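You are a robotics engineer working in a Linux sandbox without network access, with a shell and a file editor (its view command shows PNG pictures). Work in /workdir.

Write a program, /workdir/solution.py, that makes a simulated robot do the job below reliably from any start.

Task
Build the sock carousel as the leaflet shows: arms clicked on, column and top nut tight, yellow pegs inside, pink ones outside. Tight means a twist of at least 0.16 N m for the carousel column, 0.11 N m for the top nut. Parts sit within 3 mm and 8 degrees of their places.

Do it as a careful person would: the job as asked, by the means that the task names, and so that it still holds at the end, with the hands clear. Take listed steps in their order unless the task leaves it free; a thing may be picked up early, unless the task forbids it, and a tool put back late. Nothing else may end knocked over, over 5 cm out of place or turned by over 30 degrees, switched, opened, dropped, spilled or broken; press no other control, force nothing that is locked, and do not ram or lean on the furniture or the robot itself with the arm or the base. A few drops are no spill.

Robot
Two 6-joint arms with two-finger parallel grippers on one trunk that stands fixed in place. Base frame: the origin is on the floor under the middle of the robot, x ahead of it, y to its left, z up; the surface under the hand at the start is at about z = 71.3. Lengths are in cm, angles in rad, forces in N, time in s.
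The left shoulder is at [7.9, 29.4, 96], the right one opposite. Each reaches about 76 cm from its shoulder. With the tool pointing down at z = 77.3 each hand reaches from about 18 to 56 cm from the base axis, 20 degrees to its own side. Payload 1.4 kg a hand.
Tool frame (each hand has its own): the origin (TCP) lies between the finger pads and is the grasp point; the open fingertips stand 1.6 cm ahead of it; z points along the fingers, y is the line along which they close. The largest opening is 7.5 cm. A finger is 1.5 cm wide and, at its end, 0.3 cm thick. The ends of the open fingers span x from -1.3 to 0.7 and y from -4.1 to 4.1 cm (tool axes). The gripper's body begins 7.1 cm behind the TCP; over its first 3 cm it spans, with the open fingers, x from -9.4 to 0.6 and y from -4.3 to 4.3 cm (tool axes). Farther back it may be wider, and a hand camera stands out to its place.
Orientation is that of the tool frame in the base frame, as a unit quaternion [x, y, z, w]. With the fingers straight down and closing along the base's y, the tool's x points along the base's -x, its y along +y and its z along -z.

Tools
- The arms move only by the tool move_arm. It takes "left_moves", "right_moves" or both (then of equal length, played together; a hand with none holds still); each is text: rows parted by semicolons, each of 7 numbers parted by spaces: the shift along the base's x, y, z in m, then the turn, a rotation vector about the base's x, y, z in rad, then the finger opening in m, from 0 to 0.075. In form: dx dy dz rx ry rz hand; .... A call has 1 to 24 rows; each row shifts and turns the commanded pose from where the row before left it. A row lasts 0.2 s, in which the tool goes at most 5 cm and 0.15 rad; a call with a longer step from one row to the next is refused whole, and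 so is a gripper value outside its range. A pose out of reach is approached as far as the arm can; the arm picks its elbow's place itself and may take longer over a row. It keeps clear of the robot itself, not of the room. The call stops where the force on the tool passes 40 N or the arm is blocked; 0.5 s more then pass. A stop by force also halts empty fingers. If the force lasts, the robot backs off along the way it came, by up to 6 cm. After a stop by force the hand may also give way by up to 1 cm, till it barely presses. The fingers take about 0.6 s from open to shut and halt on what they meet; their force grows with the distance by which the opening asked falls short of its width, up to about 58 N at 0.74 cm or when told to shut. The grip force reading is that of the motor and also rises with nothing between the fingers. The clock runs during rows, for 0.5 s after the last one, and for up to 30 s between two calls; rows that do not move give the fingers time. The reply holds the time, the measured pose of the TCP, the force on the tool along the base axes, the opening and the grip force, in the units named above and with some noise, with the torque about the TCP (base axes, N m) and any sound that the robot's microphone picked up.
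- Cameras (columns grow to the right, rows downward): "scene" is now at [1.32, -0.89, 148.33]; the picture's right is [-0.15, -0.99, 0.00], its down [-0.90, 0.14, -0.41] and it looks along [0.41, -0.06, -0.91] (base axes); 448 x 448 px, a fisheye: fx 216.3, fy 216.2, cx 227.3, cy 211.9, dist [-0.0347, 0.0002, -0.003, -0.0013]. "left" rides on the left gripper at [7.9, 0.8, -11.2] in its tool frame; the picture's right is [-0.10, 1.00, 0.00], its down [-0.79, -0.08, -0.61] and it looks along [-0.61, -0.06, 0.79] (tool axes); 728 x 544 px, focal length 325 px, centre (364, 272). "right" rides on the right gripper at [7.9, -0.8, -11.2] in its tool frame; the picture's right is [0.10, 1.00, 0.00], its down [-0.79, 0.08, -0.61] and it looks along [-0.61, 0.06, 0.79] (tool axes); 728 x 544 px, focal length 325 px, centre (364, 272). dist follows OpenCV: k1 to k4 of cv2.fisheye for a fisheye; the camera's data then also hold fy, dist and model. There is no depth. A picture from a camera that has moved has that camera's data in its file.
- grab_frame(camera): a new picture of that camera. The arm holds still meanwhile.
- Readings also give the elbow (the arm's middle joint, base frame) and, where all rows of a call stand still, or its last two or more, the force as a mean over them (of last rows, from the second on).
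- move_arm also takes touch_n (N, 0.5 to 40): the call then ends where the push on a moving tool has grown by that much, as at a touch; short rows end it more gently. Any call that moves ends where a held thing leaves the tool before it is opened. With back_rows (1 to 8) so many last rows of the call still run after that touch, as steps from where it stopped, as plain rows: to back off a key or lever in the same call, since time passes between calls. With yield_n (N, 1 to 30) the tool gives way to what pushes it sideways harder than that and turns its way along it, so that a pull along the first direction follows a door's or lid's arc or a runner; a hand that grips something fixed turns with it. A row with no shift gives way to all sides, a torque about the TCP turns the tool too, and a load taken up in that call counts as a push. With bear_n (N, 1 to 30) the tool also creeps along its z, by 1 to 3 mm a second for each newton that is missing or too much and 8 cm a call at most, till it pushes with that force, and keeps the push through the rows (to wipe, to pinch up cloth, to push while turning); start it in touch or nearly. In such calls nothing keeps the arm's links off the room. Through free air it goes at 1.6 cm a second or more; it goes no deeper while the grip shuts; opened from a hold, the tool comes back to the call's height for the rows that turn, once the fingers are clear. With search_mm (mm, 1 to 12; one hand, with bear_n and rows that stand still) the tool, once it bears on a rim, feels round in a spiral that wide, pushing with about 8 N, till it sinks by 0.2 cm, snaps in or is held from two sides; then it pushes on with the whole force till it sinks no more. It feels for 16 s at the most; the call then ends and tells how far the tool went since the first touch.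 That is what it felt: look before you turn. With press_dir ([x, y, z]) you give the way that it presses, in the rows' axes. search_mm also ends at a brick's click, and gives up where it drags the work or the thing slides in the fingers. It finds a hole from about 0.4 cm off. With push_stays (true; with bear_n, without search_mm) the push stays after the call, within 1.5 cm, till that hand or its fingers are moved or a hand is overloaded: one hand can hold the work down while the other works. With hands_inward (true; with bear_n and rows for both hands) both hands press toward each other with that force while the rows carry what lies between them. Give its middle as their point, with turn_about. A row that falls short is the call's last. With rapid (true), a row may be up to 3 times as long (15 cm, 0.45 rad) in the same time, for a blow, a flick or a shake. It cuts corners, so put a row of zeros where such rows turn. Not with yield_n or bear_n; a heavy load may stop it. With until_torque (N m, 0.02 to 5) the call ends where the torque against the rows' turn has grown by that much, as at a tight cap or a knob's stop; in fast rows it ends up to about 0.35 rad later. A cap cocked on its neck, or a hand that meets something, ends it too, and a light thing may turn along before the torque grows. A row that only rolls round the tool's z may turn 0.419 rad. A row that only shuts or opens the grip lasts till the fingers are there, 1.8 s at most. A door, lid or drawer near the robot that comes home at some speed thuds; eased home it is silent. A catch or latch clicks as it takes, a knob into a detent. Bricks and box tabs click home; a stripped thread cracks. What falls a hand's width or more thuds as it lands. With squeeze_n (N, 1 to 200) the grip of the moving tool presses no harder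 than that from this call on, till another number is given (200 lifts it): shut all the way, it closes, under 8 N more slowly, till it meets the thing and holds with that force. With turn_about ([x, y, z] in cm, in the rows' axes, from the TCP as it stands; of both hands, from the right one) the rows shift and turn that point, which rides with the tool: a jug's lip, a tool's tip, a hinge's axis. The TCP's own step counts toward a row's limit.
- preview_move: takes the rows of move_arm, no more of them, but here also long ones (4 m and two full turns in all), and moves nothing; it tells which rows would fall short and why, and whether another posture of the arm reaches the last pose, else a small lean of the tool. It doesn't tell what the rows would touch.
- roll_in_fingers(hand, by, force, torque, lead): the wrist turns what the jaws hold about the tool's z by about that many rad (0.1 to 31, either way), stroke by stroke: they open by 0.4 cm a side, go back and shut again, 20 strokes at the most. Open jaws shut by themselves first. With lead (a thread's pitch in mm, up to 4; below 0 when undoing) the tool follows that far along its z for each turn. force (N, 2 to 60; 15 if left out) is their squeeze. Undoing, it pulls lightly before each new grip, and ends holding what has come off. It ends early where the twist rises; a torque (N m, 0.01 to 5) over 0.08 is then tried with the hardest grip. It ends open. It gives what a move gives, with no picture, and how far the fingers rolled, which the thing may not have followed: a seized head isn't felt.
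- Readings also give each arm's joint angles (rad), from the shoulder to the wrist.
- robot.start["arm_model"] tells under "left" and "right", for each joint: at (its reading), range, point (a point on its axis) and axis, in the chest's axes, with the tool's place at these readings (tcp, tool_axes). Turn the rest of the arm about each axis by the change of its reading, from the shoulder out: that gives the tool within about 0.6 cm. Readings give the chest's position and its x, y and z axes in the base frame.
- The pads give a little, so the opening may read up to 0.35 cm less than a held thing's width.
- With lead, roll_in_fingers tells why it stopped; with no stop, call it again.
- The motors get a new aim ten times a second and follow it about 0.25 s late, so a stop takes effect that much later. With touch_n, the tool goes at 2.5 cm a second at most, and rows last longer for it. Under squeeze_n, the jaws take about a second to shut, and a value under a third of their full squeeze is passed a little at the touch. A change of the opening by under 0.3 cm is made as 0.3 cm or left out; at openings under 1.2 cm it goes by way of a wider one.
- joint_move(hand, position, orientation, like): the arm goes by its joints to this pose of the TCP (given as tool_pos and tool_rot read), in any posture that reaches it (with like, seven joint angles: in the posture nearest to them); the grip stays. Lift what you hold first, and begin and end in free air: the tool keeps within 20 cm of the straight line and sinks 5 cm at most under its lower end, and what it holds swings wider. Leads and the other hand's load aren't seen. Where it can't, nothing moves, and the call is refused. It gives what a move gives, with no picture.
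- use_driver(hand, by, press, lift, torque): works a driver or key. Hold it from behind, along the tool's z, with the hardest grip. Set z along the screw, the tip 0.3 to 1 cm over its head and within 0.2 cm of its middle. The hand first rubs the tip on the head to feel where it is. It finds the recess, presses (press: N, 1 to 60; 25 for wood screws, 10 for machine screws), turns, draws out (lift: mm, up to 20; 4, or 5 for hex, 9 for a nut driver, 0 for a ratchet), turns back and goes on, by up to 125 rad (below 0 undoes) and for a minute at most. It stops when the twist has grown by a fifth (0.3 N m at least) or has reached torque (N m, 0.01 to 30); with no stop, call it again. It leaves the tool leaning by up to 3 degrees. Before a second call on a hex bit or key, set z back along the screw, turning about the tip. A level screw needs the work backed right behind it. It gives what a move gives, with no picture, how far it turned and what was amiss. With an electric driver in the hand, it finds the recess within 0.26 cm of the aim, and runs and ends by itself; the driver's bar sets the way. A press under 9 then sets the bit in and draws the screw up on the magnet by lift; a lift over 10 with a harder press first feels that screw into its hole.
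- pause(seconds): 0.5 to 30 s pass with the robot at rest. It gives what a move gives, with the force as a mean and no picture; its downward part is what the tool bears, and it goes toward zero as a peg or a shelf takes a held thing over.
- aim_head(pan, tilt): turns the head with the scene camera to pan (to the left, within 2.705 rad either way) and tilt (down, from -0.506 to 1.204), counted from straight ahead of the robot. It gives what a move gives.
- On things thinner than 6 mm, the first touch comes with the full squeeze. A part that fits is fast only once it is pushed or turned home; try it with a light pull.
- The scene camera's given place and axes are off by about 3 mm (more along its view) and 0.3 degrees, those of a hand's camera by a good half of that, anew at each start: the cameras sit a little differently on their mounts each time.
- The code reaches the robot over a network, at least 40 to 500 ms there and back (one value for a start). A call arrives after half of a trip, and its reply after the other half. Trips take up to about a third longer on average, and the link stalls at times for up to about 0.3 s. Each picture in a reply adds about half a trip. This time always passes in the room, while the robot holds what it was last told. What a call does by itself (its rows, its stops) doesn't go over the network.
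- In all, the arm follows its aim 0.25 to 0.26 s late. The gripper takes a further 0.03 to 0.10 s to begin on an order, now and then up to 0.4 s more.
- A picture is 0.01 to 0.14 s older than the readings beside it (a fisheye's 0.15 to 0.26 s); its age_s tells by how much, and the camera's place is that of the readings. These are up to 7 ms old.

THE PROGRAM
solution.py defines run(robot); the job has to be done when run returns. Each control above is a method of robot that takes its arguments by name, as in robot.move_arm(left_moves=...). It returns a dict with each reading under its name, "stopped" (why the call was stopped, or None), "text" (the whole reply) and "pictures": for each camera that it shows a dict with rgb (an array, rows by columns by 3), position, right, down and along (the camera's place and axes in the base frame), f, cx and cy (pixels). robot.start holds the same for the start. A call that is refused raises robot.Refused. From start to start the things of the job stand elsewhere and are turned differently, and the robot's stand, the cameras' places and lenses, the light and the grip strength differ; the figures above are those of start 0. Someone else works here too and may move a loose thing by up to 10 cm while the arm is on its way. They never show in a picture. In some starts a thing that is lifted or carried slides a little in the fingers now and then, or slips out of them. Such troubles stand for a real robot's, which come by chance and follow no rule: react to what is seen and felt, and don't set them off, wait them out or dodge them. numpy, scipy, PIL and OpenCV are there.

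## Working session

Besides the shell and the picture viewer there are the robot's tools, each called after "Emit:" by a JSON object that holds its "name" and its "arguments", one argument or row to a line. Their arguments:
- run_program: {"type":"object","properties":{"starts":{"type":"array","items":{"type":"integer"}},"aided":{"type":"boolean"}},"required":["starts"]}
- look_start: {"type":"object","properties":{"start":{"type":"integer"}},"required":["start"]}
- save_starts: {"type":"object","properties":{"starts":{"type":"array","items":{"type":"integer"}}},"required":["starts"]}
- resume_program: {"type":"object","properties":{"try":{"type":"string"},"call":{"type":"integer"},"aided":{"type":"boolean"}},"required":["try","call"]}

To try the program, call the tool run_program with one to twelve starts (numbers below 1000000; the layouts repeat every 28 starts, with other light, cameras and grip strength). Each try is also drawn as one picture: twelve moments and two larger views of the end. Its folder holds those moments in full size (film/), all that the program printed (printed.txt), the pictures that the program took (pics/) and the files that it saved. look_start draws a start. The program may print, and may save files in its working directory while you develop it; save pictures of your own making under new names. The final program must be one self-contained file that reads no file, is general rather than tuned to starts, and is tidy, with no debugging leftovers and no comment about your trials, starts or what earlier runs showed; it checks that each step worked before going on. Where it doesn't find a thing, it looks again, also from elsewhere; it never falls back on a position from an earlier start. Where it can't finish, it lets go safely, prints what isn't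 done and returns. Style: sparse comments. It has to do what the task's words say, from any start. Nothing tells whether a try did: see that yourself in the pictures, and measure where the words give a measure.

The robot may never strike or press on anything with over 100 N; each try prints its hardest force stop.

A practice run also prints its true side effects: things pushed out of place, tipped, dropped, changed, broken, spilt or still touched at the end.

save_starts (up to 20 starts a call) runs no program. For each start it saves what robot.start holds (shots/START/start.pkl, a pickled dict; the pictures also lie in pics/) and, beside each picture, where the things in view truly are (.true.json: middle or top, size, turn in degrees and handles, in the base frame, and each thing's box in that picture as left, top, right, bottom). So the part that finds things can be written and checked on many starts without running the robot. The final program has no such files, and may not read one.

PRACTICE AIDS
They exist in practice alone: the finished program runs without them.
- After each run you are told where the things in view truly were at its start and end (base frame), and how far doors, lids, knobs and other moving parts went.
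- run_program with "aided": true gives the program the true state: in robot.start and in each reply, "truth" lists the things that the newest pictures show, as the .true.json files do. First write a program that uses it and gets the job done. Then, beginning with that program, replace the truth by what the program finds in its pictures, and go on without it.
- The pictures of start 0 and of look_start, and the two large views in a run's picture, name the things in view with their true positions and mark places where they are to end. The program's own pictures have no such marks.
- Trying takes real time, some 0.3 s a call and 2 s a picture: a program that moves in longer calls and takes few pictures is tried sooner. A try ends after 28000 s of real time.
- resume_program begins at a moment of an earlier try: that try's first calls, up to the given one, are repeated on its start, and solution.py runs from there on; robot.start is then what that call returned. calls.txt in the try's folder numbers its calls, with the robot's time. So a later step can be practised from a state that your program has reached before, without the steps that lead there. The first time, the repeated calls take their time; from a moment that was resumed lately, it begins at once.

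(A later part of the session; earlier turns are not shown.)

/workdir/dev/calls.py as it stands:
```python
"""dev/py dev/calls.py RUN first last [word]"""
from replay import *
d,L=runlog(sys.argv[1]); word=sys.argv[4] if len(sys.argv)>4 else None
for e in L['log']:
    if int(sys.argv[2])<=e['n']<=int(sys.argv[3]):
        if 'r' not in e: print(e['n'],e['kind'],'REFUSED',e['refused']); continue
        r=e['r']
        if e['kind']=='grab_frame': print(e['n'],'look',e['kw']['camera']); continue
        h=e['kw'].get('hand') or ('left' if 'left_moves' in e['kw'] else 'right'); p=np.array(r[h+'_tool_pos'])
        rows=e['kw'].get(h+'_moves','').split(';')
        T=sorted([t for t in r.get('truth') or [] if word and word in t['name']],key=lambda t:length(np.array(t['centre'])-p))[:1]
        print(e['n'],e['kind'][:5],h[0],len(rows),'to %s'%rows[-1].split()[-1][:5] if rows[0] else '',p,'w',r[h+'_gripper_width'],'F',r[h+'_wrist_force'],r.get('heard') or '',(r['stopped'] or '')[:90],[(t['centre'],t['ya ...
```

```bash
cd /workdir && cat dev/src/d_arm.py; cat dev/final_main.py; cat dev/final.py; cat dev/go; cat dev/build.py
```

```text
# ---------------------------------------------------------------- the arms' geometry

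UPPER_ARM, FOREARM, WRIST, SHOULDER_OFFSET, ELBOW_BEND = 26.4, 25.22, 7.44, 2.0, 0.2403
FLANGE = pose([4.4, 0, 16.6])
LINKS = pose([(0, 0, 0), (SHOULDER_OFFSET, 0, 0), (0, 0, UPPER_ARM), (0, 0, FOREARM), (0, 0, WRIST), (0, 0, 0)])
AXES = np.array([Z, Y, Y, Y, X, Z])
BENDS = np.array([0, 0, -ELBOW_BEND, ELBOW_BEND, 0, 0])
# mass in kg, the link that bears it and its place on that link
MASSES = [(1.3, 1, (0, 0, 13)), (0.9, 2, (0, 0, 13)), (0.4, 3, (0, 0, 4)), (0.4, 4, (0, 0, 3.5)), (0.7, 5, (1.8, 0, 9))]
# what the readings may be off by: joint zeros, shoulder's pose, camera's mount, flex per N m, play
ERROR_SPREAD = np.r_[[0.035] * 6, 0.8, 0.8, 0.8, 0.015, 0.015, 0.001, [0.17] * 3, [0.003] * 3,
                     1e-5, 0.002, 0.003, 0.008, 0.015, 1e-5, [0.001] * 6]
USUAL_ERRORS = np.r_[np.zeros(18), 0, 0.0007, 0, 0.008, 0.008, 0, -0.0028, -0.001, -0.0002, -0.0006, -0.0011, -0.0012]


def chain(joints):
    """The poses of the six links and of the tool, seen from the shoulder."""
    frames = [np.eye(4)]
    for k in range(6):
        frames.append(frames[-1] @ LINKS[k] @ about(AXES[k], joints[..., k] + BENDS[k]))
    return frames[1:] + [frames[-1] @ FLANGE]


def solve_chain(tool):
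    """The joints that put the tool there; nan where it is out of reach."""
    wrist = point(tool, -FLANGE[:3, 3])
    swing = heading(wrist)
    local = spin(np.multiply.outer(-swing, Z)) @ tool[..., :3, :3]
    pitch = np.arctan2(local[..., 0, 2], local[..., 2, 2]) % (2 * PI)
    out = length(wrist[..., :2]) - SHOULDER_OFFSET - WRIST * np.sin(pitch)
    up = wrist[..., 2] - WRIST * np.cos(pitch)
    cosine = (out ** 2 + up ** 2 - UPPER_ARM ** 2 - FOREARM ** 2) / (2 * UPPER_ARM * FOREARM)
    elbow = np.arccos(np.where(np.abs(cosine) < 1, cosine, np.nan))
    lift = np.arctan2(out, up) - np.arctan2(FOREARM * np.sin(elbow), UPPER_ARM + FOREARM * np.cos(elbow))
    return np.stack([swing, lift, elbow + ELBOW_BEND, pitch - lift - elbow - ELBOW_BEND,
                     np.arcsin(-local[..., 1, 2].clip(-1, 1)), np.arctan2(local[..., 1, 0], local[..., 1, 1])], -1)


def weight_torques(joints):
    links, torques = chain(joints), np.zeros_like(joints)
    for mass, bearer, place in MASSES:
        centre = point(links[bearer], place)
        for k in range(bearer + 1):
            moment = np.cross(centre - links[k][..., :3, 3], -0.0981 * mass * Z)
            torques[..., k] += (moment * (links[k][..., :3, :3] @ AXES[k])).sum(-1)
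    return torques


def read_pose(reply, name):
    return pose(reply[name + '_tool_pos'], Rotation.from_quat(reply[name + '_tool_rot']).as_rotvec())


class Linkage:
    """One arm: where its readings put the tool, and where the tool truly is by the errors learnt so far."""

    def __init__(self, name, start):
        model = start['arm_model'][name]
        self.name, self.side = name, model['axis'][0][2]
        self.shoulder = pose(np.round(start['chest position'], 1) + [*model['point'][0][:2], 0])
        self.low, self.high = np.sort([self.from_reading(ends) for ends in np.array(model['range']).T], 0)
        self.low[2] = 0.42
        self.mount = inverse(read_pose(start, name)) @ camera_pose(start['pictures'][name])
        self.errors = USUAL_ERRORS.copy()

    def from_reading(self, reading):
        return (np.delete(reading, 2) - [0, 0, 0, 0, PI / 2, 0]) * [self.side, 1, 1, 1, self.side, self.side]

    def to_reading(self, joints):
        return np.insert(joints * [self.side, 1, 1, 1, self.side, self.side] + [0, 0, 0, 0, PI / 2, 0], 2, 0)

    def read_tool(self, joints):
        return self.shoulder @ chain(joints)[-1]

    def read_joints(self, tool):
        return solve_chain(inverse(self.shoulder) @ tool)

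    def base(self, errors):
        return self.shoulder @ pose(errors[..., 6:9], errors[..., 9:12])

    def links(self, joints, gears=0.0, errors=None):
        """gears tells for each joint, from -1 to 1, at which end of its play the motor stands."""
        errors = self.errors if errors is None else errors
        base = self.base(errors)
        return [base @ frame for frame in chain(joints + self.bias(joints, errors) + errors[..., 24:] * gears)]

    @staticmethod
    def bias(joints, errors):
        return errors[..., :6] + errors[..., 18:24] * weight_torques(joints)

    def tool(self, joints):
        return self.links(joints)[-1]

    def lens(self, errors=None):
        errors = self.errors if errors is None else errors
        return self.mount @ pose(errors[..., 12:15], errors[..., 15:18])

    def camera(self, joints, gears, errors):
        return self.links(joints, gears, errors)[-1] @ self.lens(errors)

    def joints_for(self, tool):
        true = solve_chain(inverse(self.base(self.errors)) @ tool)
        return true - self.bias(np.nan_to_num(true) - self.errors[:6], self.errors)

    def leeway(self, joints):
        """How far the nearest joint is from its limit."""
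        return np.nan_to_num(np.minimum(joints - self.low, self.high - joints).min(-1), nan=-1)

    def reaches(self, tools):
        return self.leeway(self.joints_for(tools)) > 0


# ---------------------------------------------------------------- the map

@dataclass(eq=False)
class Part:
    """votes: the evidence that a lying column points the way its frame has it."""
    kind: Kind
    frame: np.ndarray
    merit: float = 0.0
    seen_at: int = 0
    looks: int = 0
    rest: np.ndarray = None
    votes: float = 1.0
    perched: bool = False

    @property
    def middle(self):
        return point(self.frame, self.kind.shape.middle)

    @property
    def upright(self):
        return self.frame[2, 2] > 0.97

    def overlaps(self, other):
        if self.kind.colour != other.kind.colour and (BLOCK in (self.kind, other.kind) or self.perched or other.perched):
            return False
        outlines = [cv2.convexHull(np.float32(carry(p.frame, p.kind.shape.corners)[:, :2])) for p in (self, other)]
        return cv2.intersectConvexConvex(*outlines)[0] > 0.3 * min(map(cv2.contourArea, outlines))


@dataclass
class View:
    """What one picture told: (part, its pose seen from the camera, the information on that) for each part."""
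    arm: Linkage
    joints: np.ndarray
    gears: np.ndarray
    camera: np.ndarray
    notes: list = field(default_factory=list)


def measurement(picture, sighting, part):
    axes, result = both(picture.camera[:3, :3]), sighting.fit
    spread = np.linalg.inv(result.information + stiffness([3, 3, 3, 0.6, 0.6, 0.6]))
    frame = part.kind.like(nudge(result.frame, spread @ result.pull), part.frame)
    floor = np.diag(np.square([0.02, 0.02, 0.004 * picture.depth(part.middle), 0.01, 0.01, 0.01]))
    return part, inverse(picture.camera) @ frame, np.linalg.inv(axes.T @ spread @ axes + floor)


class Map:
    """The loose things on the table. Seeing them from many postures also reveals the arms' errors."""

    def __init__(self, room, arms):
        self.room, self.arms, self.parts, self.views, self.clock = room, arms, [], [], 0

    def of(self, kind):
        return [part for part in self.parts if part.kind is kind]

    def sure(self, kind):
        return [part for part in self.of(kind) if part.looks and part.merit > 0.5]

    def put(self, kind, frame, merit, old=None):
        self.parts = [part for part in self.parts if part is not old] + [Part(kind, frame, merit, looks=1, rest=frame)]

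    def prune(self, loose):
        """Drops doubles, and doubtful parts beyond the number of their kind that is loose."""
        ranked, self.parts = sorted(self.parts, key=lambda part: -part.merit), []
        for part in ranked:
            spare = len(self.sure(part.kind)) >= loose(part.kind) and part.merit < 0.7
            if not spare and not any(part.overlaps(other) for other in self.parts):
                self.parts.append(part)

    def common_shift(self, sightings, slack):
        offers = [(part.middle - point(s.frame, s.kind.shape.middle), k)
                  for k, s in enumerate(sightings) for part in self.of(s.kind)]
        offers = [(shift * (X + Y), k) for shift, k in offers if length(shift) < max(5 * slack, 2)]

        def support(shift):
            near = [(k, length(other - shift)) for other, k in offers]
            return sum(max(np.exp(-d * d / 2) for j, d in near if j == k) for k in {k for k, _ in near})
        return max([np.zeros(3)] + [shift for shift, _ in offers], key=lambda s: support(s) - 0.1 * length(s))

    def absorb(self, picture, sightings, slack):
        self.clock += 1
        shift, news = self.common_shift(sightings, slack), []
        for sighting in sightings:
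            frame, kind = shifted(sighting.frame, shift), sighting.kind
            middle = point(frame, kind.shape.middle)
            depth, sight = picture.depth(middle), unit(middle - picture.eye)
            merit = sighting.score * min(1, sighting.seen + 0.1) * min(1, 25 / depth, abs(sight[2]) / 0.45) ** 0.5
            if kind is COLUMN and self.outvoted(frame, sighting.vote, slack + 0.02 * depth):
                continue
            same = [part for part in self.of(kind)
                    if part.seen_at < self.clock and self.agrees(part, frame, slack + 0.02 * depth, sight)]
            sighting.part = min(same, key=lambda other: length(other.middle - middle), default=None)
            if sighting.part:
                sighting.part.merit, sighting.part.seen_at = max(sighting.part.merit, merit), self.clock
                sighting.part.votes += sighting.vote
                if sighting.score > 0.8 and slack < 0.5 and picture.view.arm and not sighting.perched:
                    sighting.part.rest, sighting.part.perched = kind.like(frame, sighting.part.frame), False
            else:
                news.append((sighting, Part(kind, frame, merit, self.clock, rest=frame, votes=sighting.vote, perched=sighting.perched)))
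        if slack <= 0.5:
            self.parts = [part for part in self.parts if part.seen_at == self.clock
                          or not self.is_gone(picture, replace(part, frame=shifted(part.frame, -shift)))]
        for sighting, part in news:
            rivals = [other for other in self.parts if self.clash(picture, part, other, slack)]
            sure = sighting.score > 0.75 and sighting.seen > 0.8 and part.merit > 0.6
            if all(other.seen_at < self.clock and (sure or part.merit > 0.9 * other.merit) for other in rivals):
                self.parts = [other for other in self.parts if other not in rivals] + [part]
                sighting.part = part
        for sighting in sightings:
            if sighting.part:
                sighting.part.looks += picture.view.arm is not None
                if sighting.score > 0.65 and (picture.view.arm is not None or sighting.kind not in PEGS.values()):
                    picture.view.notes.append(measurement(picture, sighting, sighting.part))
        if picture.view.notes:
            self.views.append(picture.view)

    def outvoted(self, frame, vote, slack):
        """Whether a column is known to lie the other way round; if this vote tips the scale, that one is dropped."""
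        for part in self.of(COLUMN):
            if self.agrees(part, frame @ END_FOR_END, slack):
                part.votes, part.seen_at = part.votes - vote, self.clock
                if part.votes >= 0:
                    return True
                self.parts.remove(part)
        return False

    def clash(self, picture, new, old, slack):
        """Whether the two would stand in each other's place, or are drawn from the same patch of the picture."""
        if length(new.middle - old.middle) > new.kind.shape.radius + old.kind.shape.radius + 3:
            return False
        if new.overlaps(old):
            return True
        if new.kind.colour != old.kind.colour or old.seen_at == self.clock:
            return False
        a, b = (picture.draw(part.kind.shape, part.frame) for part in (new, old))
        return (a & b).sum() > 0.4 * min(a.sum(), b.sum()) or length(new.middle - old.middle) < 1.2 + 0.7 * slack

    @staticmethod
    def agrees(part, frame, slack, sight=np.zeros(3)):
        kind = part.kind
        step = gap(kind.like(frame, part.frame), part.frame)
        step[:3] -= 0.75 * (step[:3] @ sight) * sight
        return (length(step[3:]) < 0.15 + 0.5 / kind.shape.radius
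                and length(step[:3]) < 0.2 + 1.2 * slack + (part.looks < 2))

    @staticmethod
    def is_gone(picture, part):
        shape = part.kind.shape
        if not 2 + shape.radius < picture.depth(part.middle) < 45:
            return False
        body = picture.draw(shape, part.frame)
        shown = body & picture.free
        return (shown.sum() > max(60, 0.4 * body.sum()) and picture.masks['table'][shown].mean() > 0.6
                and picture.masks[part.kind.colour][shown].mean() < 0.3)

    def adjust(self, rounds=3):
        """Least squares over the arms' errors and the parts' poses, with each camera's own jitter folded in."""
        parts = list({note[0]: None for view in self.views for note in view.notes})
        size = len(ERROR_SPREAD)
        slots = {arm: size * k + np.arange(size) for k, arm in enumerate(self.arms)}
        slots.update({part: size * len(self.arms) + 6 * k + np.arange(6) for k, part in enumerate(parts)})
        total = size * len(self.arms) + 6 * len(parts)
        for _ in range(rounds):
            normal, pull = np.zeros((total, total)), np.zeros(total)

            def add(index, rows, weight, miss):
                normal[np.ix_(index, index)] += rows.T @ weight @ rows
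                pull[index] -= rows.T @ weight @ miss
            for arm in self.arms:
                add(slots[arm], np.eye(size), np.diag(ERROR_SPREAD ** -2.0), arm.errors - USUAL_ERRORS)
            for part in parts:
                give = 50 if part.perched else 1 if part.upright else 5
                add(slots[part], np.eye(6), stiffness([30, 30, 0.02 * give, 0.005 * give, 0.005 * give, 3]),
                    gap(part.frame, part.rest))
            for view, camera, slopes in self.cameras():
                count = len(view.notes)
                frames = np.array([note[0].frame for note in view.notes])
                miss = gap(inverse(camera) @ frames, np.array([note[1] for note in view.notes])).ravel()
                axes = both(camera[:3, :3]).T
                by_camera = -(axes @ lever(frames[:, :3, 3] - camera[:3, 3])).reshape(-1, 6)
                jitter = stiffness([0.06] * 3 + [0.0025] * 3 if view.arm else [0.4, 0.4, 0.7] + [0.006] * 3)
                trust = np.ones(count)
                for _ in range(3):
                    weight = np.zeros((count, 6, count, 6))
                    for k, note in enumerate(view.notes):
                        weight[k, :, k] = trust[k] * note[2]
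                    weight = weight.reshape(6 * count, -1)
                    gain = np.linalg.solve(jitter + by_camera.T @ weight @ by_camera, by_camera.T @ weight)
                    rest = (miss - by_camera @ gain @ miss).reshape(-1, 6)
                    trust = np.array([1 / (1 + r @ note[2] @ r / 15) for r, note in zip(rest, view.notes)])
                rows, index = np.kron(np.eye(count), axes), np.concatenate([slots[note[0]] for note in view.notes])
                if view.arm:
                    rows, index = np.c_[rows, by_camera @ slopes], np.r_[index, slots[view.arm]]
                add(index, rows, weight - weight @ by_camera @ gain, miss)
            step = np.linalg.solve(normal, pull)
            for arm in self.arms:
                arm.errors = arm.errors + step[slots[arm]]
            for part in parts:
                part.frame = nudge(part.frame, step[slots[part]])

    def cameras(self):
        for arm in [None] + self.arms:
            views = [view for view in self.views if view.arm is arm]
            if arm is None:
                yield from ((view, view.camera, None) for view in views)
            elif views:
                trials = arm.errors + np.vstack([np.zeros(len(ERROR_SPREAD)), 1e-5 * np.eye(len(ERROR_SPREAD))])
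                joints, gears = (np.array([[getattr(view, key)] for view in views]) for key in ('joints', 'gears'))
                cameras = arm.camera(joints, gears, trials)
                slopes = np.swapaxes(gap(cameras[:, 1:], cameras[:, :1]), 1, 2) / 1e-5
                yield from zip(views, cameras[:, 0], slopes)



def run(robot):
    builder = None
    try:
        builder = Builder(robot)
        builder.build()
        print('The carousel is built.')
    except (Trouble, robot.Refused) as trouble:
        print('Stopped: %s. Not done: %s.' % (trouble, builder.give_up() if builder else 'everything'))
import ast,sys; sys.path.insert(0,'/workdir/dev')
import build
src=build.source().rstrip()+'\n'+open('/workdir/dev/final_main.py').read(); lines=src.split('\n'); drop=set()
for node in ast.walk(ast.parse(src)):
    if isinstance(node,ast.Expr) and isinstance(node.value,ast.Call) and getattr(node.value.func,'id','') in ('trace','debug','checkpoint') \
       or isinstance(node,ast.Assign) and ast.unparse(node.targets[0]).startswith('LAST'):
        drop|=set(range(node.lineno-1,node.end_lineno))
out='\n'.join(l for i,l in enumerate(lines) if i not in drop)
while '\n\n\n\n' in out: out=out.replace('\n\n\n\n','\n\n\n')
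open(sys.argv[1] if len(sys.argv)>1 else '/workdir/solution.py','w').write(out.rstrip()+'\n')
#!/bin/bash
# dev/go [RUN CALL [code]] : build solution.py that resumes from a saved state (or runs from the start)
cd /workdir
if [ -n "$1" ]; then d=$(ls -d runs/$(printf %03d ${1%%.*})_start$( [[ $1 == *.* ]] && echo ${1##*.} || echo '*')); echo $d; boot="robot,W=boot(robot,'/workdir/$d/state_$2.pkl')"; else boot="robot=Logged(robot); W=WORK[0]=Builder(robot)"; fi
cat > /tmp/main.py <<EOT
def run(robot):
    $boot
    try:
        ${3:-W.build()}
    except Exception: traceback.print_exc(file=sys.stdout)
    robot.save()
EOT
python3 dev/build.py dev/devrun.py dev/xlib.py /tmp/x.py /tmp/main.py && python3 -c "import solution" && python3 -m pyflakes solution.py 2>/dev/null | head
import glob,sys,types
def source(extra=()):
    return ''.join(open(f).read() for f in sorted(glob.glob('/workdir/dev/src/[a-z]_*.py'))+list(extra))
def module():
    open('/workdir/dev/lib.py','w').write(source())
if __name__=='__main__':
    module(); open('/workdir/solution.py','w').write(source(sys.argv[1:]).rstrip()+'\n')
```

```bash
cd /workdir && awk -F'[][]' '$2>=60 && $2<=152' runs/059_start35/trace.txt | cut -c1-230 | head -90
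```

```text
[60]    land -0.50 -0.01 [-4.5 -3.1  4. ]
[61] set down [([44.3, -5.6, 74.5], -48.0, 0, 74.0), ([50.6, -1.7, 74.6], 30.0, 1, 74.0)]
[65] move pink peg 16.29 left [-0.26] [0.32] [1.38] None [18.36  6.82 76.65]
[69] confirm pink peg 0.89 27.02 0.99 1.00 [-0.21 -0.42 -0.07  0.   -0.    0.06] [ 0. -0. -0.]
[71] confirm pink peg 0.81 41.53 0.96 1.00 [-0.07  0.02 -0.    0.   -0.   -0.07] [ 0. -0. -0.]
[72] pick miss [-0.01  0.    0.02 -0.   -0.   -0.  ]
[73] TROUBLE the pink peg is not held properly
[76] move pink peg 18.82 right [-0.52] [1.51] [1.98] None [17.95  6.56 76.65]
[81] confirm pink peg 0.96 25.07 1.00 1.00 [ 0.07 -0.09 -0.18  0.    0.    0.02] [-0.    0.   -0.04]
[83] confirm pink peg 0.92 23.56 1.00 1.00 [ 0.18 -0.04 -0.   -0.    0.   -0.01] [-0.  0. -0.]
[84] pick miss [ 0.06  0.26 -0.03  0.01 -0.   -0.01]
[88]    held 0.45 52.13 [-3.44 -0.06  4.37]
[91]    land 0.38 0.54 [-0.1 -1.1  2.2]
[92]    land 0.08 0.07 [-1.6  0.1  1.7]
[93]    land -0.22 -0.11 [-0.8 -0.4  2.1]
[94]    land -0.52 -0.12 [-3.2  0.8  2.8]
[95] set down [([57.9, -30.4, 76.7], -167.0, 17, 73.8)]
[99] move column 6.25 left [-1.57] [1.23] [2.85] None [49.77 15.55 75.68]
[104] confirm column 0.87 166.39 0.92 1.00 [-0.2  -0.   -0.16 -0.   -0.    0.01] [-0.01  0.03  0.08]
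[107] confirm column 0.85 186.43 0.89 1.00 [ 0.14 -0.14  0.12 -0.   -0.   -0.  ] [-0.02  0.07  0.12]
[109] pick miss [ 0.2  -0.02 -0.   -0.   -0.   -0.  ]
[113]    held 0.66 124.17 [-5.85  0.16  0.51]
[117]    land 0.53 0.48 [-0.6 -0.5  0.7]
[118]    land 0.23 0.13 [ 0.9 -0.5  0.8]
[119]    land -0.07 0.07 [-5.   4.3  1.6]
[120] set down [([49.6, 7.2, 75.7], -175.0, 90, 74.0)]
[124] move column 1.92 left [1.05] [0.55] [2.85] 0 [48.79  7.08 75.63]
[127] confirm column 0.87 161.13 0.97 1.00 [-0.04 -0.   -0.11 -0.    0.   -0.  ] [ 0.   -0.   -0.01]
[130] confirm column 0.86 173.06 0.93 1.00 [-0.25 -0.14  0.01 -0.   -0.   -0.  ] [-0.   -0.    0.01]
[131] pick miss [ 0.24 -0.05  0.13 -0.   -0.01  0.  ]
[135]    held 0.74 130.00 [ 4.47 -0.05  3.34]
[135] TROUBLE the carousel is not where it was
[138]    held 0.72 130.00 [ 4.46 -0.05  3.29]
[142]    land 0.02 -0.21 [-0.2 -0.5  2.9]
[143]    land -0.28 -0.22 [-1.1 -1.1  3.8]
[144] set down [([36.5, -0.8, 80.0], 141.0, 2, 74.0)]
[150] move column 0.73 left [0.7] [0.24] [2.85] 0 [35.95 -1.04 79.95]
```

```bash
cd /workdir && cat dev/replay.py; cat dev/ovs.py; cat dev/film.py; ls runs/059_start35 | head -50
```

```text
"""from replay import *; W=replay('41', 'state path'): a robot that gives back the logged replies in their order"""
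import sys,glob,os; sys.path.insert(0,'/workdir/dev')
import build
exec(build.source(['/workdir/dev/devrun.py','/workdir/dev/xlib.py','/tmp/x.py']))
QUIET=False
from film import runlog,shots,dec
class End(Exception): pass
class Fake:
    class Refused(Exception): pass
    def __init__(s,L,first=0): s.start=L['start']; s.L=[e for e in L['log'] if e['n']>first]; s.k=0
    def __getattr__(s,name):
        def f(**kw):
            if s.k>=len(s.L): raise End()
            e=s.L[s.k]; s.k+=1
            if e['kind']!=name: raise End('call %d: %s, logged %s'%(e['n'],name,e['kind']))
            if 'r' not in e: raise s.Refused(e['refused'])
            return undo(e)
        return f
def undo(e):
    r=dict(e['r'])
    if r.get('pictures'): r['pictures']={c:dec(p) for c,p in r['pictures'].items()}
    return r
def replay(run,path=None):
    d,L=runlog(run); os.makedirs('/tmp/rep',exist_ok=True); os.chdir('/tmp/rep')
    if path is None: W=WORK[0]=Builder(Logged(Fake(L))); return W
    if isinstance(path,int): path=d+'/state_%d.pkl'%path
    import re; return boot(Fake(L,int(re.findall(r'(\d+)\.pkl',path)[0])),path)[1]
def at(run,path,call):
    """the state at path, with the hands as they were at call, and that call's picture"""
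    W=replay(run,path); d,L=runlog(run); pic=None
    for e in L['log']:
        if W.robot.n<e['n']<=call and 'r' in e:
            r=undo(e)
            if e['kind']!='grab_frame':
                for h in W.hands: h.note(r)
            elif e['n']==call:
                c=e['kw']['camera']; h=W.hands[c=='right']; shot=r['pictures'][c]; W.robot.truth=r.get('truth')
                if c=='scene': return W,None,plan_view(shot)
                h.read(h.reading,camera_pose(shot)@inverse(h.mount)); return W,h,h.develop(shot)
def tile(ims,nc,name='/workdir/dev/a.png'):
    ims=list(ims)
    while len(ims)%nc: ims.append(0*ims[0])
    cv2.imwrite(name,np.vstack([np.hstack(ims[i:i+nc]) for i in range(0,len(ims),nc)]))
def masks(p):
    im=np.uint8(p.rgb[...,::-1]*0.5)
    for k,c in dict(table=(120,60,0),teal=(200,200,0),pink=(180,100,255),yellow=(0,220,220),wood=(30,90,160),white=(255,255,255)).items(): im[p.masks[k]]=c
    im[~p.free]//=3; return im
def play(run,st,last,loud=False):
    import io,contextlib
    W=replay(run,st); F=W.robot._r; F.L=[e for e in F.L if e['n']<=last]
    with contextlib.redirect_stdout(sys.stdout if loud else io.StringIO()):
        try: W.build()
        except (End,Trouble) as e: err=e
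    print(run,W.robot.n,err); return W
def texts(run,first,last):
    for e in runlog(run)[1]['log']:
        if first<=e['n']<=last and e['kind']!='grab_frame':
            if 'r' not in e: print(e['n'],e['refused']); continue
            h='right' if 'right_moves' in e['kw'] or e['kw'].get('hand')=='right' else 'left'
            print(e['n'],h[0],e['r'][h+'_joint angles'],' '.join(l for l in e['r']['text'].split('\n') if not l.startswith(('left_','right_','time','chest','head')))[:200])
import sys,glob,cv2,numpy as np
d=sorted(glob.glob('/workdir/runs/%03d_start%s'%(int(sys.argv[1].partition('.')[0]),sys.argv[1].partition('.')[2] or '*')))[0]
F=sorted(glob.glob(d+'/ov_*.jpg')); N=[int(f[-8:-4]) for f in F]; print(N)
want=eval(sys.argv[2]); nc=int(sys.argv[3]); sc=float(sys.argv[4])
ims=[cv2.imread(f) for k,(f,n) in enumerate(zip(F,N)) if n in want or k-len(F) in want]
ims=[cv2.resize(i,(int(800*sc),int(740*sc)),interpolation=cv2.INTER_AREA) for i in ims]
while len(ims)%nc: ims.append(0*ims[0])
cv2.imwrite('/workdir/dev/a.png',np.vstack([np.hstack(ims[i:i+nc]) for i in range(0,len(ims),nc)]))
"""python3 dev/film.py RUN 'call numbers' ncols scale box"""
import pickle,sys,cv2,numpy as np,glob
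def runlog(run):
    n,_,st=str(run).partition('.')
    d=sorted(glob.glob(f'/workdir/runs/{int(n):03d}_start{st or "*"}'))[0]
    return d,pickle.load(open(d+'/log.pkl','rb'))
def shots(L):
    for e in L['log']:
        for c,p in (e.get('r',{}).get('pictures') or {}).items(): yield e['n'],c,p,e
def dec(p): return dict(p,rgb=cv2.imdecode(p['rgb'],1))
if __name__=='__main__':
    d,L=runlog(sys.argv[1]); P=list(shots(L)); print([n for n,*_ in P])
    want=eval(sys.argv[2]); nc=int(sys.argv[3]); sc=float(sys.argv[4]); x0,y0,x1,y1=eval(sys.argv[5]) if len(sys.argv)>5 else (0,0,728,420)
    ims=[]
    for k,(n,c,p,e) in enumerate(P):
        if n in want or k-len(P) in want:
            im=dec(p)['rgb'][...,::-1]
            if im.shape[1]!=728: im=cv2.copyMakeBorder(im,0,96,0,280,0)
            im=cv2.resize(im[y0:y1,x0:x1],None,fx=sc,fy=sc,interpolation=cv2.INTER_CUBIC if sc>1 else cv2.INTER_AREA)
            cv2.putText(im,'%d %s'%(n,c[0]),(5,20),0,0.6,(0,255,255),2); ims.append(im)
    while len(ims)%nc: ims.append(np.zeros_like(ims[0]))
    cv2.imwrite('/workdir/dev/a.png',np.vstack([np.hstack(ims[i:i+nc]) for i in range(0,len(ims),nc)]))
calls.txt
film
film.png
log.pkl
ov_0162.jpg
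ov_0165.jpg
ov_0171.jpg
ov_0177.jpg
ov_0179.jpg
ov_0181.jpg
ov_0186.jpg
ov_0191.jpg
ov_0194.jpg
ov_0196.jpg
ov_0204.jpg
ov_0206.jpg
ov_0241.jpg
ov_0281.jpg
ov_0288.jpg
ov_0293.jpg
ov_0298.jpg
ov_0301.jpg
ov_0307.jpg
ov_0322.jpg
ov_0335.jpg
ov_0337.jpg
ov_0342.jpg
ov_0344.jpg
ov_0346.jpg
ov_0349.jpg
ov_0352.jpg
ov_0354.jpg
ov_0357.jpg
ov_0361.jpg
ov_0371.jpg
ov_0373.jpg
ov_0379.jpg
ov_0384.jpg
ov_0386.jpg
ov_0388.jpg
ov_0393.jpg
ov_0398.jpg
ov_0400.jpg
ov_0406.jpg
ov_0410.jpg
ov_0443.jpg
ov_0445.jpg
ov_0447.jpg
ov_0449.jpg
ov_0452.jpg
```

```bash
cd /workdir && dev/py dev/film.py 59.35 "[69,71,81,83,88,135]" 3 0.8 "(0,0,728,544)" >/dev/null; dev/py dev/calls.py 59.35 70 76; awk -F'[][]' '$2>=440' runs/059_start35/trace.txt | cut -c1-200 | head -90; cat dev/devrun.py
```

```text
70 move_ l 8 to 0.032 [18.48  5.02 82.31] w 3.33 F [0.1, 2.1, 0.9]   []
71 look left
72 move_ l 3 to 0.032 [17.75  4.88 79.91] w 3.33 F [-0.5, -0.1, 1.0]   []
73 move_ l 1 to 0.000 [17.81  4.78 79.88] w 2.3 F [1.5, -0.2, 2.5]   []
74 move_ l 2 to 0.035 [17.76  4.91 79.8 ] w 3.5 F [1.0, 0.2, 2.1]   []
75 move_ l 7 to 0.035 [17.87  4.85 83.82] w 3.5 F [0.4, -0.1, -1.9]   []
76 look left
[443]    held 0.94 187.00 [3.38 0.02 0.75]
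   [443] met 0.87/72 0.89/273 dz 0.17 spun [ 0.01 -0.04  0.14] [  0.8  -0.  -42.3] [(-43.0, 0)] SKEW seen -0.3 true 0 ERR arm lean 20 along -0.00 prior -0.03 lat 0.11
[443]    miss [ -5.99  13.41  -3.26   1.02   0.11 -10.55]
[445]    held 0.94 187.00 [3.38 0.02 0.75]
   [445] met 0.89/63 0.96/270 dz 0.10 spun [0.06 0.01 0.14] [  0.5   0.2 -42.8] [(-43.0, 0)] SKEW seen 0.4 true 1 ERR arm lean 20 along 0.01 prior -0.02 lat 0.05
[445]    miss [ 0.04 -0.8  -2.65 -0.03 -0.15  0.48]
[447]    held 0.91 187.00 [3.38 0.02 0.75]
   [447] met 0.88/77 0.94/266 dz 0.15 spun [ 0.04 -0.    0.12] [  0.4   0.1 -42.5] [(-43.0, 0)] SKEW seen -0.7 true 0 ERR arm lean 20 along -0.00 prior -0.03 lat 0.07
[447]    miss [-0.28  0.06  0.17  0.11  0.18  0.22]
[448] dip 0.77 [-1.7 -0.7  0.6] [([32.8, 5.3, 86.7], -133.0, 1, 86.2)]
   [449] met 0.82/145 0.95/257 dz 0.11 spun [ 0.05 -0.01  0.1 ] [  0.2   0.1 -42.2] [(-43.0, 0)] SKEW seen -1.1 true 0 ERR arm lean 20 along -0.05 prior -0.08 lat 0.01
[449] sunk 0.71 [-0.02 -0.03  0.02] [-0.06 -0.05 -0.71]
[449] square [0.   0.   0.   0.04 0.52 0.73] [-1.7 -0.7  0.6]
[450] push 6 [-0.1 -1.2 10.7] snap
   [452] met 0.86/147 0.95/253 dz 0.13 spun [ 0.03 -0.03  0.09] [  0.4   0.  -42. ] [(-43.0, 0)] SKEW seen -1.2 true 0 ERR arm lean 20 along -0.04 prior -0.07 lat 0.05
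[452] skew [-0.54  0.   -0.57 -1.18]
[452] seated [1.9 2.7 2.9] [([32.8, 5.3, 86.4], -133.0, 0, 85.9)]
   [456] met 0.87/75 0.92/475 dz 0.10 spun [-0.02  0.01  0.19] [  0.2   0.  -42.1] [(-43.0, 0)] 
[456] inspect arm 3 0.02 met 0.99 161.00 colour 0.92 1.00
[456] move arm 3.65 left [0.] [0.] [1.8] 1 [43.73 -5.79 74.5 ]
[462] confirm arm 0.99 102.00 1.00 0.89 [ 0.7  -0.04  0.17  0.    0.   -0.  ] [-0.01  0.01  0.02]
[466] confirm arm 0.28 121.00 0.47 0.89 [-2.99  0.63  0.04  0.   -0.    0.13] [-0.01  0.02  0.03]
[466] TROUBLE the arm is not where it was
[467] move arm 3.81 left [0.] [0.] [1.8] 1 [43.77 -5.83 74.5 ]
[469] confirm arm 0.32 118.00 0.59 0.98 [-3.1   0.76  0.08  0.   -0.    0.1 ] [-0.02  0.04  0.07]
[469] TROUBLE the arm is not where it was
[470] move arm 5.95 left [0.] [0.] [1.8] 1 [37.91 -2.57 74.51]
[472] confirm arm 0.65 102.00 0.64 0.80 [ 1.4  -2.22  0.01  0.   -0.01 -3.13] [-0.    0.    0.01]
[472] TROUBLE the arm is not where it was
[473] move arm 4.67 right [0.35] [0.06] [1.8] 1 [39.31 -4.79 74.5 ]
[479] confirm arm 0.35 103.00 0.00 0.79 [ 2.18 -0.47  0.01 -0.    0.   -0.  ] [ 0.01 -0.01  0.01]
[479] TROUBLE the arm is not where it was
[479] spin 2.09
   [484] met 0.84/61 0.93/187 dz 0.05 spun [-0.08  0.01  0.07] [ -0.1  -0.2 -42.8] [(-43.0, 0)] 
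   [489] met 0.62/79 0.94/171 dz 0.03 spun [-0.02 -0.04  0.03] [ 0.2  0.8 75. ] [(74.0, 0)] 
[489] move arm 7.83 right [0.52] [0.14] [1.8] None [37.1  -2.19 74.5 ]
[494] confirm arm 0.99 110.00 0.79 1.00 [-0.01 -0.08 -0.03 -0.   -0.    0.  ] [-0.01  0.01 -0.01]
[496] confirm arm 0.99 124.00 0.74 1.00 [-0.25  0.1  -0.06 -0.    0.    0.01] [-0.08  0.08 -0.06]
[497] pick miss [ 0.04  0.08  0.08  0.   -0.   -0.  ]
[499] TROUBLE no free way for the right arm
[500] TROUBLE no free way for the right arm
[501] TROUBLE no free way for the right arm
[504]    held 0.51 97.00 [-0.93 -0.02  4.95]
[508]    land 0.20 -0.03 [-1.8 -1.2  2.7]
[509]    land -0.10 -0.39 [-2.3 -1.7  2.5]
[510]    land -0.40 -0.53 [-2.1 -1.1  3.1]
[511]    land -0.70 -1.02 [-1.6 -1.5  2.2]
[512]    land -1.00 -1.29 [-1.2 -1.6  3.2]
[513]    land -1.30 -1.51 [-2.4 -1.3  1.6]
[514] set down [([40.6, -4.9, 74.7], -150.0, 1, 74.1)]
[518] move arm 4.85 left [0.8] [1.22] [1.8] 1 [38.76 -6.14 74.5 ]
[523] confirm arm 0.99 136.00 0.96 1.00 [ 1.05  1.24 -0.06 -0.    0.   -0.01] [ 0.  0. -0.]
[525] confirm arm 0.99 196.00 0.99 1.00 [ 0.04 -0.27  0.09 -0.    0.   -0.  ] [-0.21 -0.1   0.09]
[527] pick miss [-0.01  0.18 -0.14  0.    0.    0.  ]
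[531]    held 0.82 193.00 [ 3.04  0.07 -0.54]
   [531] met 0.37/103 0.30/209 dz 0.01 spun [-0.01 -0.01 -0.  ] [ 0.6  1.4 85.7] [(40.0, 0)] SKEW seen -9.6 true 35 ERR arm lean 46 along 0.58 prior 0.56 lat 0.34
[531]    miss [-13.95  10.54  -3.64   0.17   0.22  -4.7 ]
[534]    held 0.88 193.00 [ 3.05  0.08 -0.55]
[534] TROUBLE the carousel is not where it was
import pickle,time,sys,io,traceback
np.set_printoptions(precision=2,suppress=True,linewidth=200)
class Logged:
    def __init__(s,robot,base=0):
        s._r=robot; s.start=robot.start; s.Refused=robot.Refused; s.log=[]; s.n=base; s.truth=robot.start.get('truth')
    def __getattr__(s,name):
        def f(**kw):
            try: r=getattr(s._r,name)(**kw)
            except s.Refused as e:
                s.n+=1; s.log.append(dict(kind=name,kw=kw,refused=str(e),n=s.n)); raise
            s.n+=1; s.truth=r.get('truth',s.truth); d=dict(r)
            if d.get('pictures'): d['pictures']={c:dict(p,rgb=cv2.imencode('.png',p['rgb'])[1]) for c,p in d['pictures'].items()}
            s.log.append(dict(kind=name,kw=kw,r=d,n=s.n)); return r
        return f
    def save(s): pickle.dump(dict(start=s.start,log=s.log),open('log.pkl','wb'))
def _registry():
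    g=globals(); reg={'kind%d'%i:k for i,k in enumerate(KINDS)}
    reg.update({'cls'+n:v for n,v in g.items() if isinstance(v,type) and v.__module__==Hand.__module__})
    return reg
def dump_state(obj,name):
    reg={id(v):k for k,v in _registry().items()}
    class P(pickle.Pickler):
        def persistent_id(s,o):
            if isinstance(o,Logged): return 'robot'
            if isinstance(o,(Picture,Heights)): return 'none'
            return reg.get(id(o))
    P(open(name,'wb')).dump(obj)
def load_state(name,robot):
    reg=_registry(); reg['robot']=robot; reg['none']=None
    class U(pickle.Unpickler):
        def persistent_load(s,k): return reg[k]
    return U(open(name,'rb')).load()
def true_things(robot,word): return [t for t in robot.truth or [] if word in t['name']]
```

View /workdir/dev/a.png

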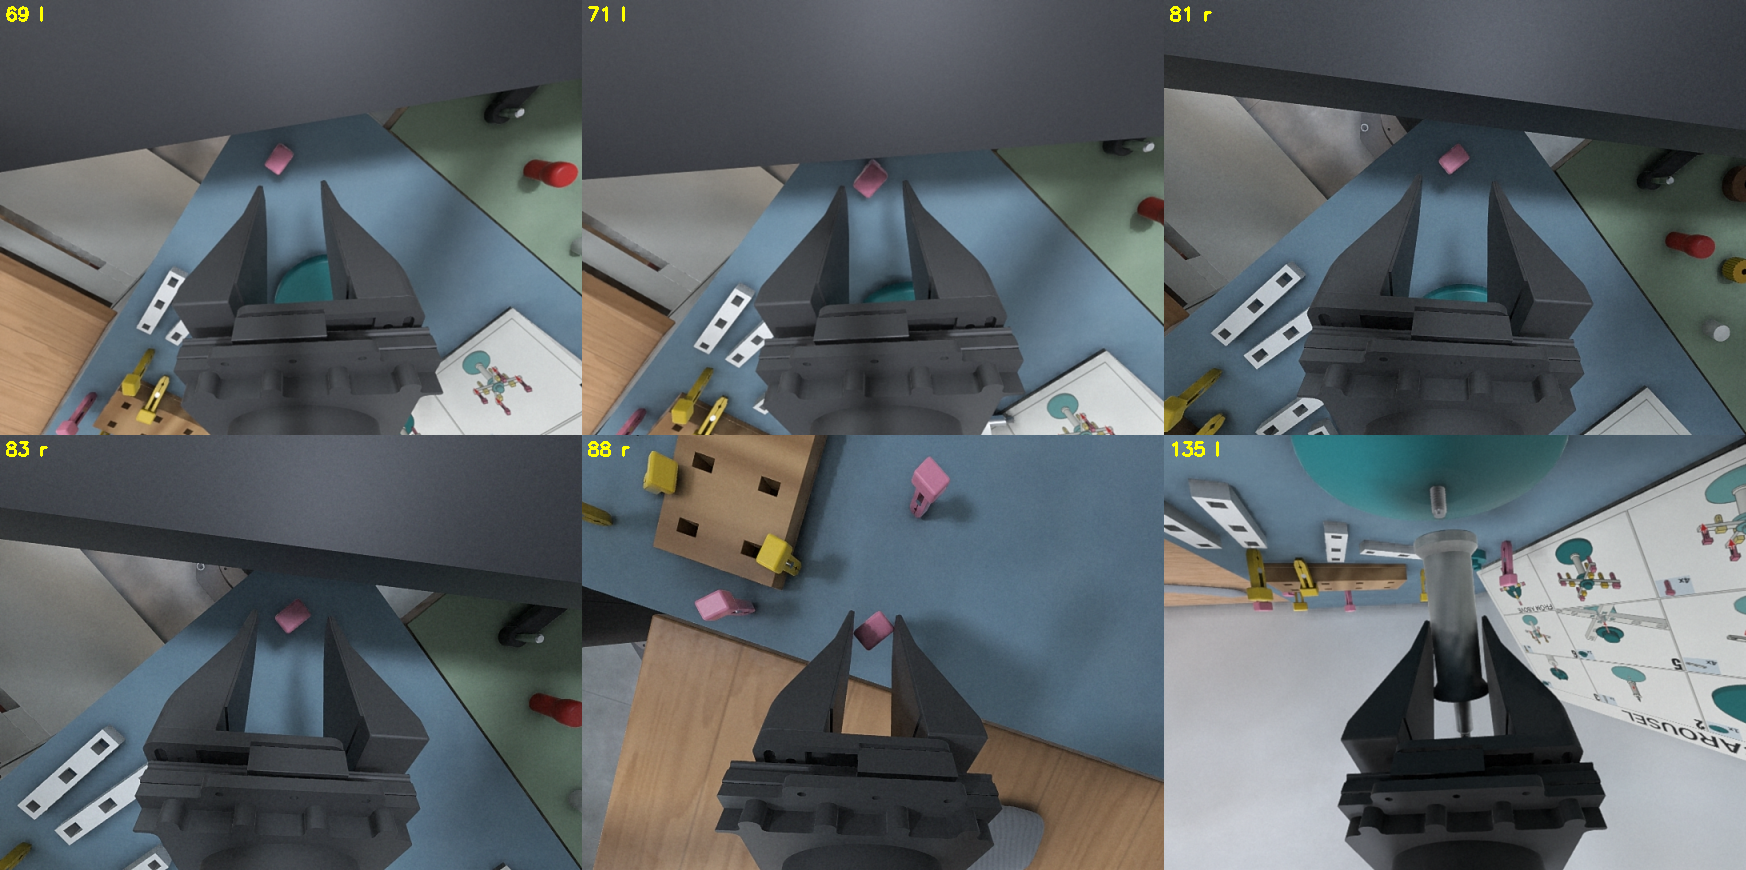

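```bash
cd /workdir && dev/py dev/film.py 59.35 "[462,466,469,472,479,489,494,496,504,518,531,534]" 4 0.62 "(0,0,728,544)" >/dev/null; dev/py dev/calls.py 59.35 490 518; cat dev/xlib.py
```

```text
490 move_ l 20 to 0.035 [ 12.88  47.2  102.25] w 3.4 F [1.8, 1.9, 1.8]   []
491 joint r 1  [ 12.65 -47.3  102.19] w 3.7 F [-0.2, 0.2, -1.0]   []
492 move_ r 24 to 0.037 [ 44.81 -22.53  91.04] w 3.7 F [-5.0, 1.5, -0.5]   []
493 move_ r 8 to 0.037 [42.18 -6.15 81.11] w 3.7 F [-2.9, -1.5, 0.6]   []
494 look right
495 move_ r 7 to 0.037 [41.15 -5.16 78.18] w 3.7 F [-0.1, -0.3, 0.1]   []
496 look right
497 move_ r 4 to 0.037 [40.23 -4.18 76.04] w 3.7 F [-0.5, -1.1, 2.1]   []
498 move_ r 1 to 0.000 [40.19 -4.13 76.03] w 1.71 F [-2.2, -1.6, 2.3]   []
499 move_ r 4 to 0.000 [39.89 -4.16 79.91] w 1.71 F [-0.4, 0.1, -2.0]   []
500 move_ r 7 to 0.000 [39.65 -4.32 83.28] w 1.71 F [1.2, 0.7, -3.1]   []
501 move_ r 7 to 0.000 [39.59 -4.41 86.71] w 1.71 F [0.3, 0.7, -2.6]   []
502 move_ r 7 to 0.000 [39.95 -4.39 89.1 ] w 1.69 F [-1.3, -0.5, -8.3]   []
503 move_ r 24 to 0.000 [35.91 -6.69 79.79] w 1.69 F [-1.9, -1.9, 5.9]   []
504 look right
505 move_ r 15 to 0.000 [35.74 -6.79 78.04] w 1.69 F [0.1, -0.3, 1.2]   []
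506 move_ r 4 to 0.000 [35.99 -6.67 78.42] w 1.69 F [1.5, 1.5, -2.1]   []
507 move_ r 4 to 0.000 [35.95 -6.61 78.4 ] w 1.69 F [-0.4, -0.9, -3.0]   []
508 move_ r 1 to 0.000 [35.97 -6.71 77.86] w 1.69 F [-1.8, -1.2, 2.7]   []
509 move_ r 1 to 0.000 [35.97 -6.75 77.52] w 1.69 F [-2.3, -1.7, 2.5]   []
510 move_ r 1 to 0.000 [36.19 -6.58 77.4 ] w 1.69 F [-2.1, -1.1, 3.1]   []
511 move_ r 1 to 0.000 [36.05 -6.67 76.91] w 1.69 F [-1.6, -1.5, 2.2]   []
512 move_ r 1 to 0.000 [36.06 -6.64 76.65] w 1.69 F [-1.2, -1.6, 3.2]   []
513 move_ r 1 to 0.000 [36.06 -6.58 76.44] w 1.69 F [-2.4, -1.3, 1.6]   []
514 move_ r 2 to 0.000 [36.04 -6.52 76.48] w 1.69 F [0.3, -0.4, -0.6]   []
515 move_ r 2 to 0.030 [36.04 -6.52 76.47] w 3.0 F [0.4, 0.7, -0.2]   []
516 move_ r 2 to 0.030 [36.03 -6.47 78.25] w 3.0 F [1.7, 0.5, -3.6]   []
517 move_ r 3 to 0.030 [36.17 -6.43 82.06] w 3.0 F [-1.0, -0.2, -2.8]   []
518 look right
def log(*a):
    if QUIET: print(*a,file=open('trace.txt','a'))
    else: print(*a)
QUIET=True
def tr(robot,*words): return [(x['centre'],x['yaw'],x['tilt'],x['foot_top_z'][0]) for w in words for x in true_things(robot,w) if 'thumb' not in x['name']]
def near(robot,word,p,r=4): return [(x['centre'],x['yaw'],x['tilt'],x['foot_top_z'][0]) for x in true_things(robot,word) if length(np.array(x['centre'])[:2]-p[:2])<r and x['centre'][2]>p[2]-5]
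def trace(*a):
    W=WORK[0]
    log('[%d]'%W.robot.n if W else '',*['%.2f'%x if isinstance(x,float) else x for x in a])
def say(h,tag,word=None):
    r=h.reply; t=r['text']; extra=[l for l in t.split('\n') if not l.startswith(('left','right','time','chest','head'))]
    print('[%d] %s t=%.0f'%(h.robot.n,tag,r['time_s']),h.here[:3,3],'lag',np.round((h.joints-h.aim)*100,1),'w %.2f F'%h.width,h.force,'T',h.torque,'|',' '.join(extra)[:200],near(h.robot,word,h.here[:3,3]) if word else '')
def boot(robot,path):
    import re
    robot=Logged(robot,int(re.findall(r'(\d+)\.pkl',path)[0])); W=load_state(path,robot); WORK[0]=W
    for h in W.hands:
        if not hasattr(h,'gears'): h.gears=np.tanh((h.aim-h.reading)/0.003); h.heard=''
    for v in W.map.views:
        if not hasattr(v,'gears'): v.gears=None if v.lag is None else np.tanh(v.lag/0.003); W.map.old=True
    if W.map.__dict__.pop('old',0): W.map.adjust()
    W.__dict__.setdefault('tight',{COLUMN}); W.doubt=0
    if W.carousel: W.carousel.__dict__.setdefault('lost',False)
    for h in W.hands: h.__dict__.setdefault('failures',[]); h.__dict__.setdefault('last_held',np.full(3,-100.)); h.__dict__.setdefault('usual_leads',np.array([-FRICTION,FRICTION]))
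    if W.carousel: W.carousel.__dict__.setdefault('skews',np.zeros(4)); W.carousel.__dict__.setdefault('unchecked',[]); W.carousel.update()
    if hasattr(W.room,'frame'):
        L=pickle.load(open(path.rsplit('/',1)[0]+'/log.pkl','rb')); p=[e['r']['pictures']['scene'] for e in L['log'] if e['kw'].get('camera')=='scene'][0]
        W.room=W.map.room=Room(plan_view(dict(p,rgb=cv2.imdecode(p['rgb'],1)))); W.ground=Heights.ground(W.room,W.hands)
    W.ground=Heights.ground(W.room,W.hands)
    return robot,W
def checkpoint(W,loud=True):
    dump_state(W,'state_%d.pkl'%W.robot.n); log('== state %d t=%.0f cpu=%.0f'%(W.robot.n,max(h.reply['time_s'] for h in W.hands),time.process_time()),[(k.name,i) for k,i in W.carousel.filled][-1:])
def report(W,robot=None):
    for q in W.map.parts: print('  %-11s'%q.kind.name,q.middle,'%.0f'%(heading(q.frame[:3,0 if q.upright else 2])*57.3),q.upright,q.looks,'%.2f'%q.merit)
def overlay(p,items,box=(164,30,564,400),sc=2):
    x0,y0,x1,y1=box
    im=cv2.resize(np.uint8(p.rgb[y0:y1,x0:x1,::-1]),None,fx=sc,fy=sc,interpolation=cv2.INTER_CUBIC); im=np.uint8(255*(im/255.)**0.7)
    for shape,frame,col in items:
        eye=point(inverse(frame),p.eye); pts,_,_=shape.edges(eye,3*length(eye-shape.middle)/p.focal); pts=carry(frame,pts); pts=pts[p.shows(pts,shape)]
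        for u in (p.project(pts)-[x0,y0]+0.5)*sc-0.5: cv2.circle(im,(int(u[0]*16),int(u[1]*16)),12,col,-1,cv2.LINE_AA,4)
    return im
def debug(hand,p,held=None,slot=None):
    W=WORK[0]; n=hand.robot.n; C=W.carousel; b,c=LAST[:2]; arm=LAST[2] if len(LAST)>2 else None
    im=overlay(p,([(hand.load.kind.shape,held,(0,0,255))] if held is not None else [])+[(C.stem,b.frame,(0,255,255))]+([(ARM.shape,arm.frame,(0,255,0))] if arm else [(C.rotor,c.frame,(0,255,0))] if c else []))
    m=' '.join('%.2f/%d'%(x.met,x.count) for x in (b,c,arm) if x)
    cv2.putText(im,'%d %s'%(n,m),(5,25),0,0.8,(255,255,0),2); cv2.imwrite('ov_%04d.jpg'%n,im)
    extra=''
    if held is not None and hand.load.kind is ARM:
        hub=tr(hand.robot,'hub'); me=sorted(true_things(hand.robot,'carousel arm'),key=lambda x:length(np.array(x['centre'])-held[:3,3]))[:1]
        if hub and me: extra='SKEW seen %.1f true %.0f'%(-gap(slot,held)[5]*57.3,wrap(me[0]['yaw']-hub[0][1],90))
    if held is not None:
        kind=hand.load.kind; mid=point(held,kind.shape.middle); T=hand.robot.truth or []
        ref,word=(point(arm.frame,ARM.shape.middle),'carousel arm') if arm else (point(c.frame,HUB.shape.middle),'hub') if kind is ARM else (point(b.frame,FOOT.shape.middle),'foot')
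        near1=lambda w,p:min([np.array(x['centre']) for x in T if w in x['name'] and 'block' not in x['name']]+[np.full(3,999.)],key=lambda q:length(q-p))
        sight=unit(point(held,FITTINGS[kind].lip)-p.eye); true=near1(kind.name.split()[-1],mid)-near1(word,ref); e=mid-ref-true; e0=point(hand.here@hand.load.taken,kind.shape.middle)-ref-true
        extra+=' ERR %s lean %.0f along %.2f prior %.2f lat %.2f'%(kind.name.split()[0],hand.load.move.grip.leans[0]*57.3,e@sight,e0@sight,length(e-e@sight*sight))
    log('   [%d] met'%n,m,'dz %.2f'%(b.frame[2,3]-74),'spun',C.spun[:3,3],np.round(angles(C.spun[:3,:3])*57.3,1),[t[1:3] for t in tr(hand.robot,'hub')],extra)
WORK=[None]
```

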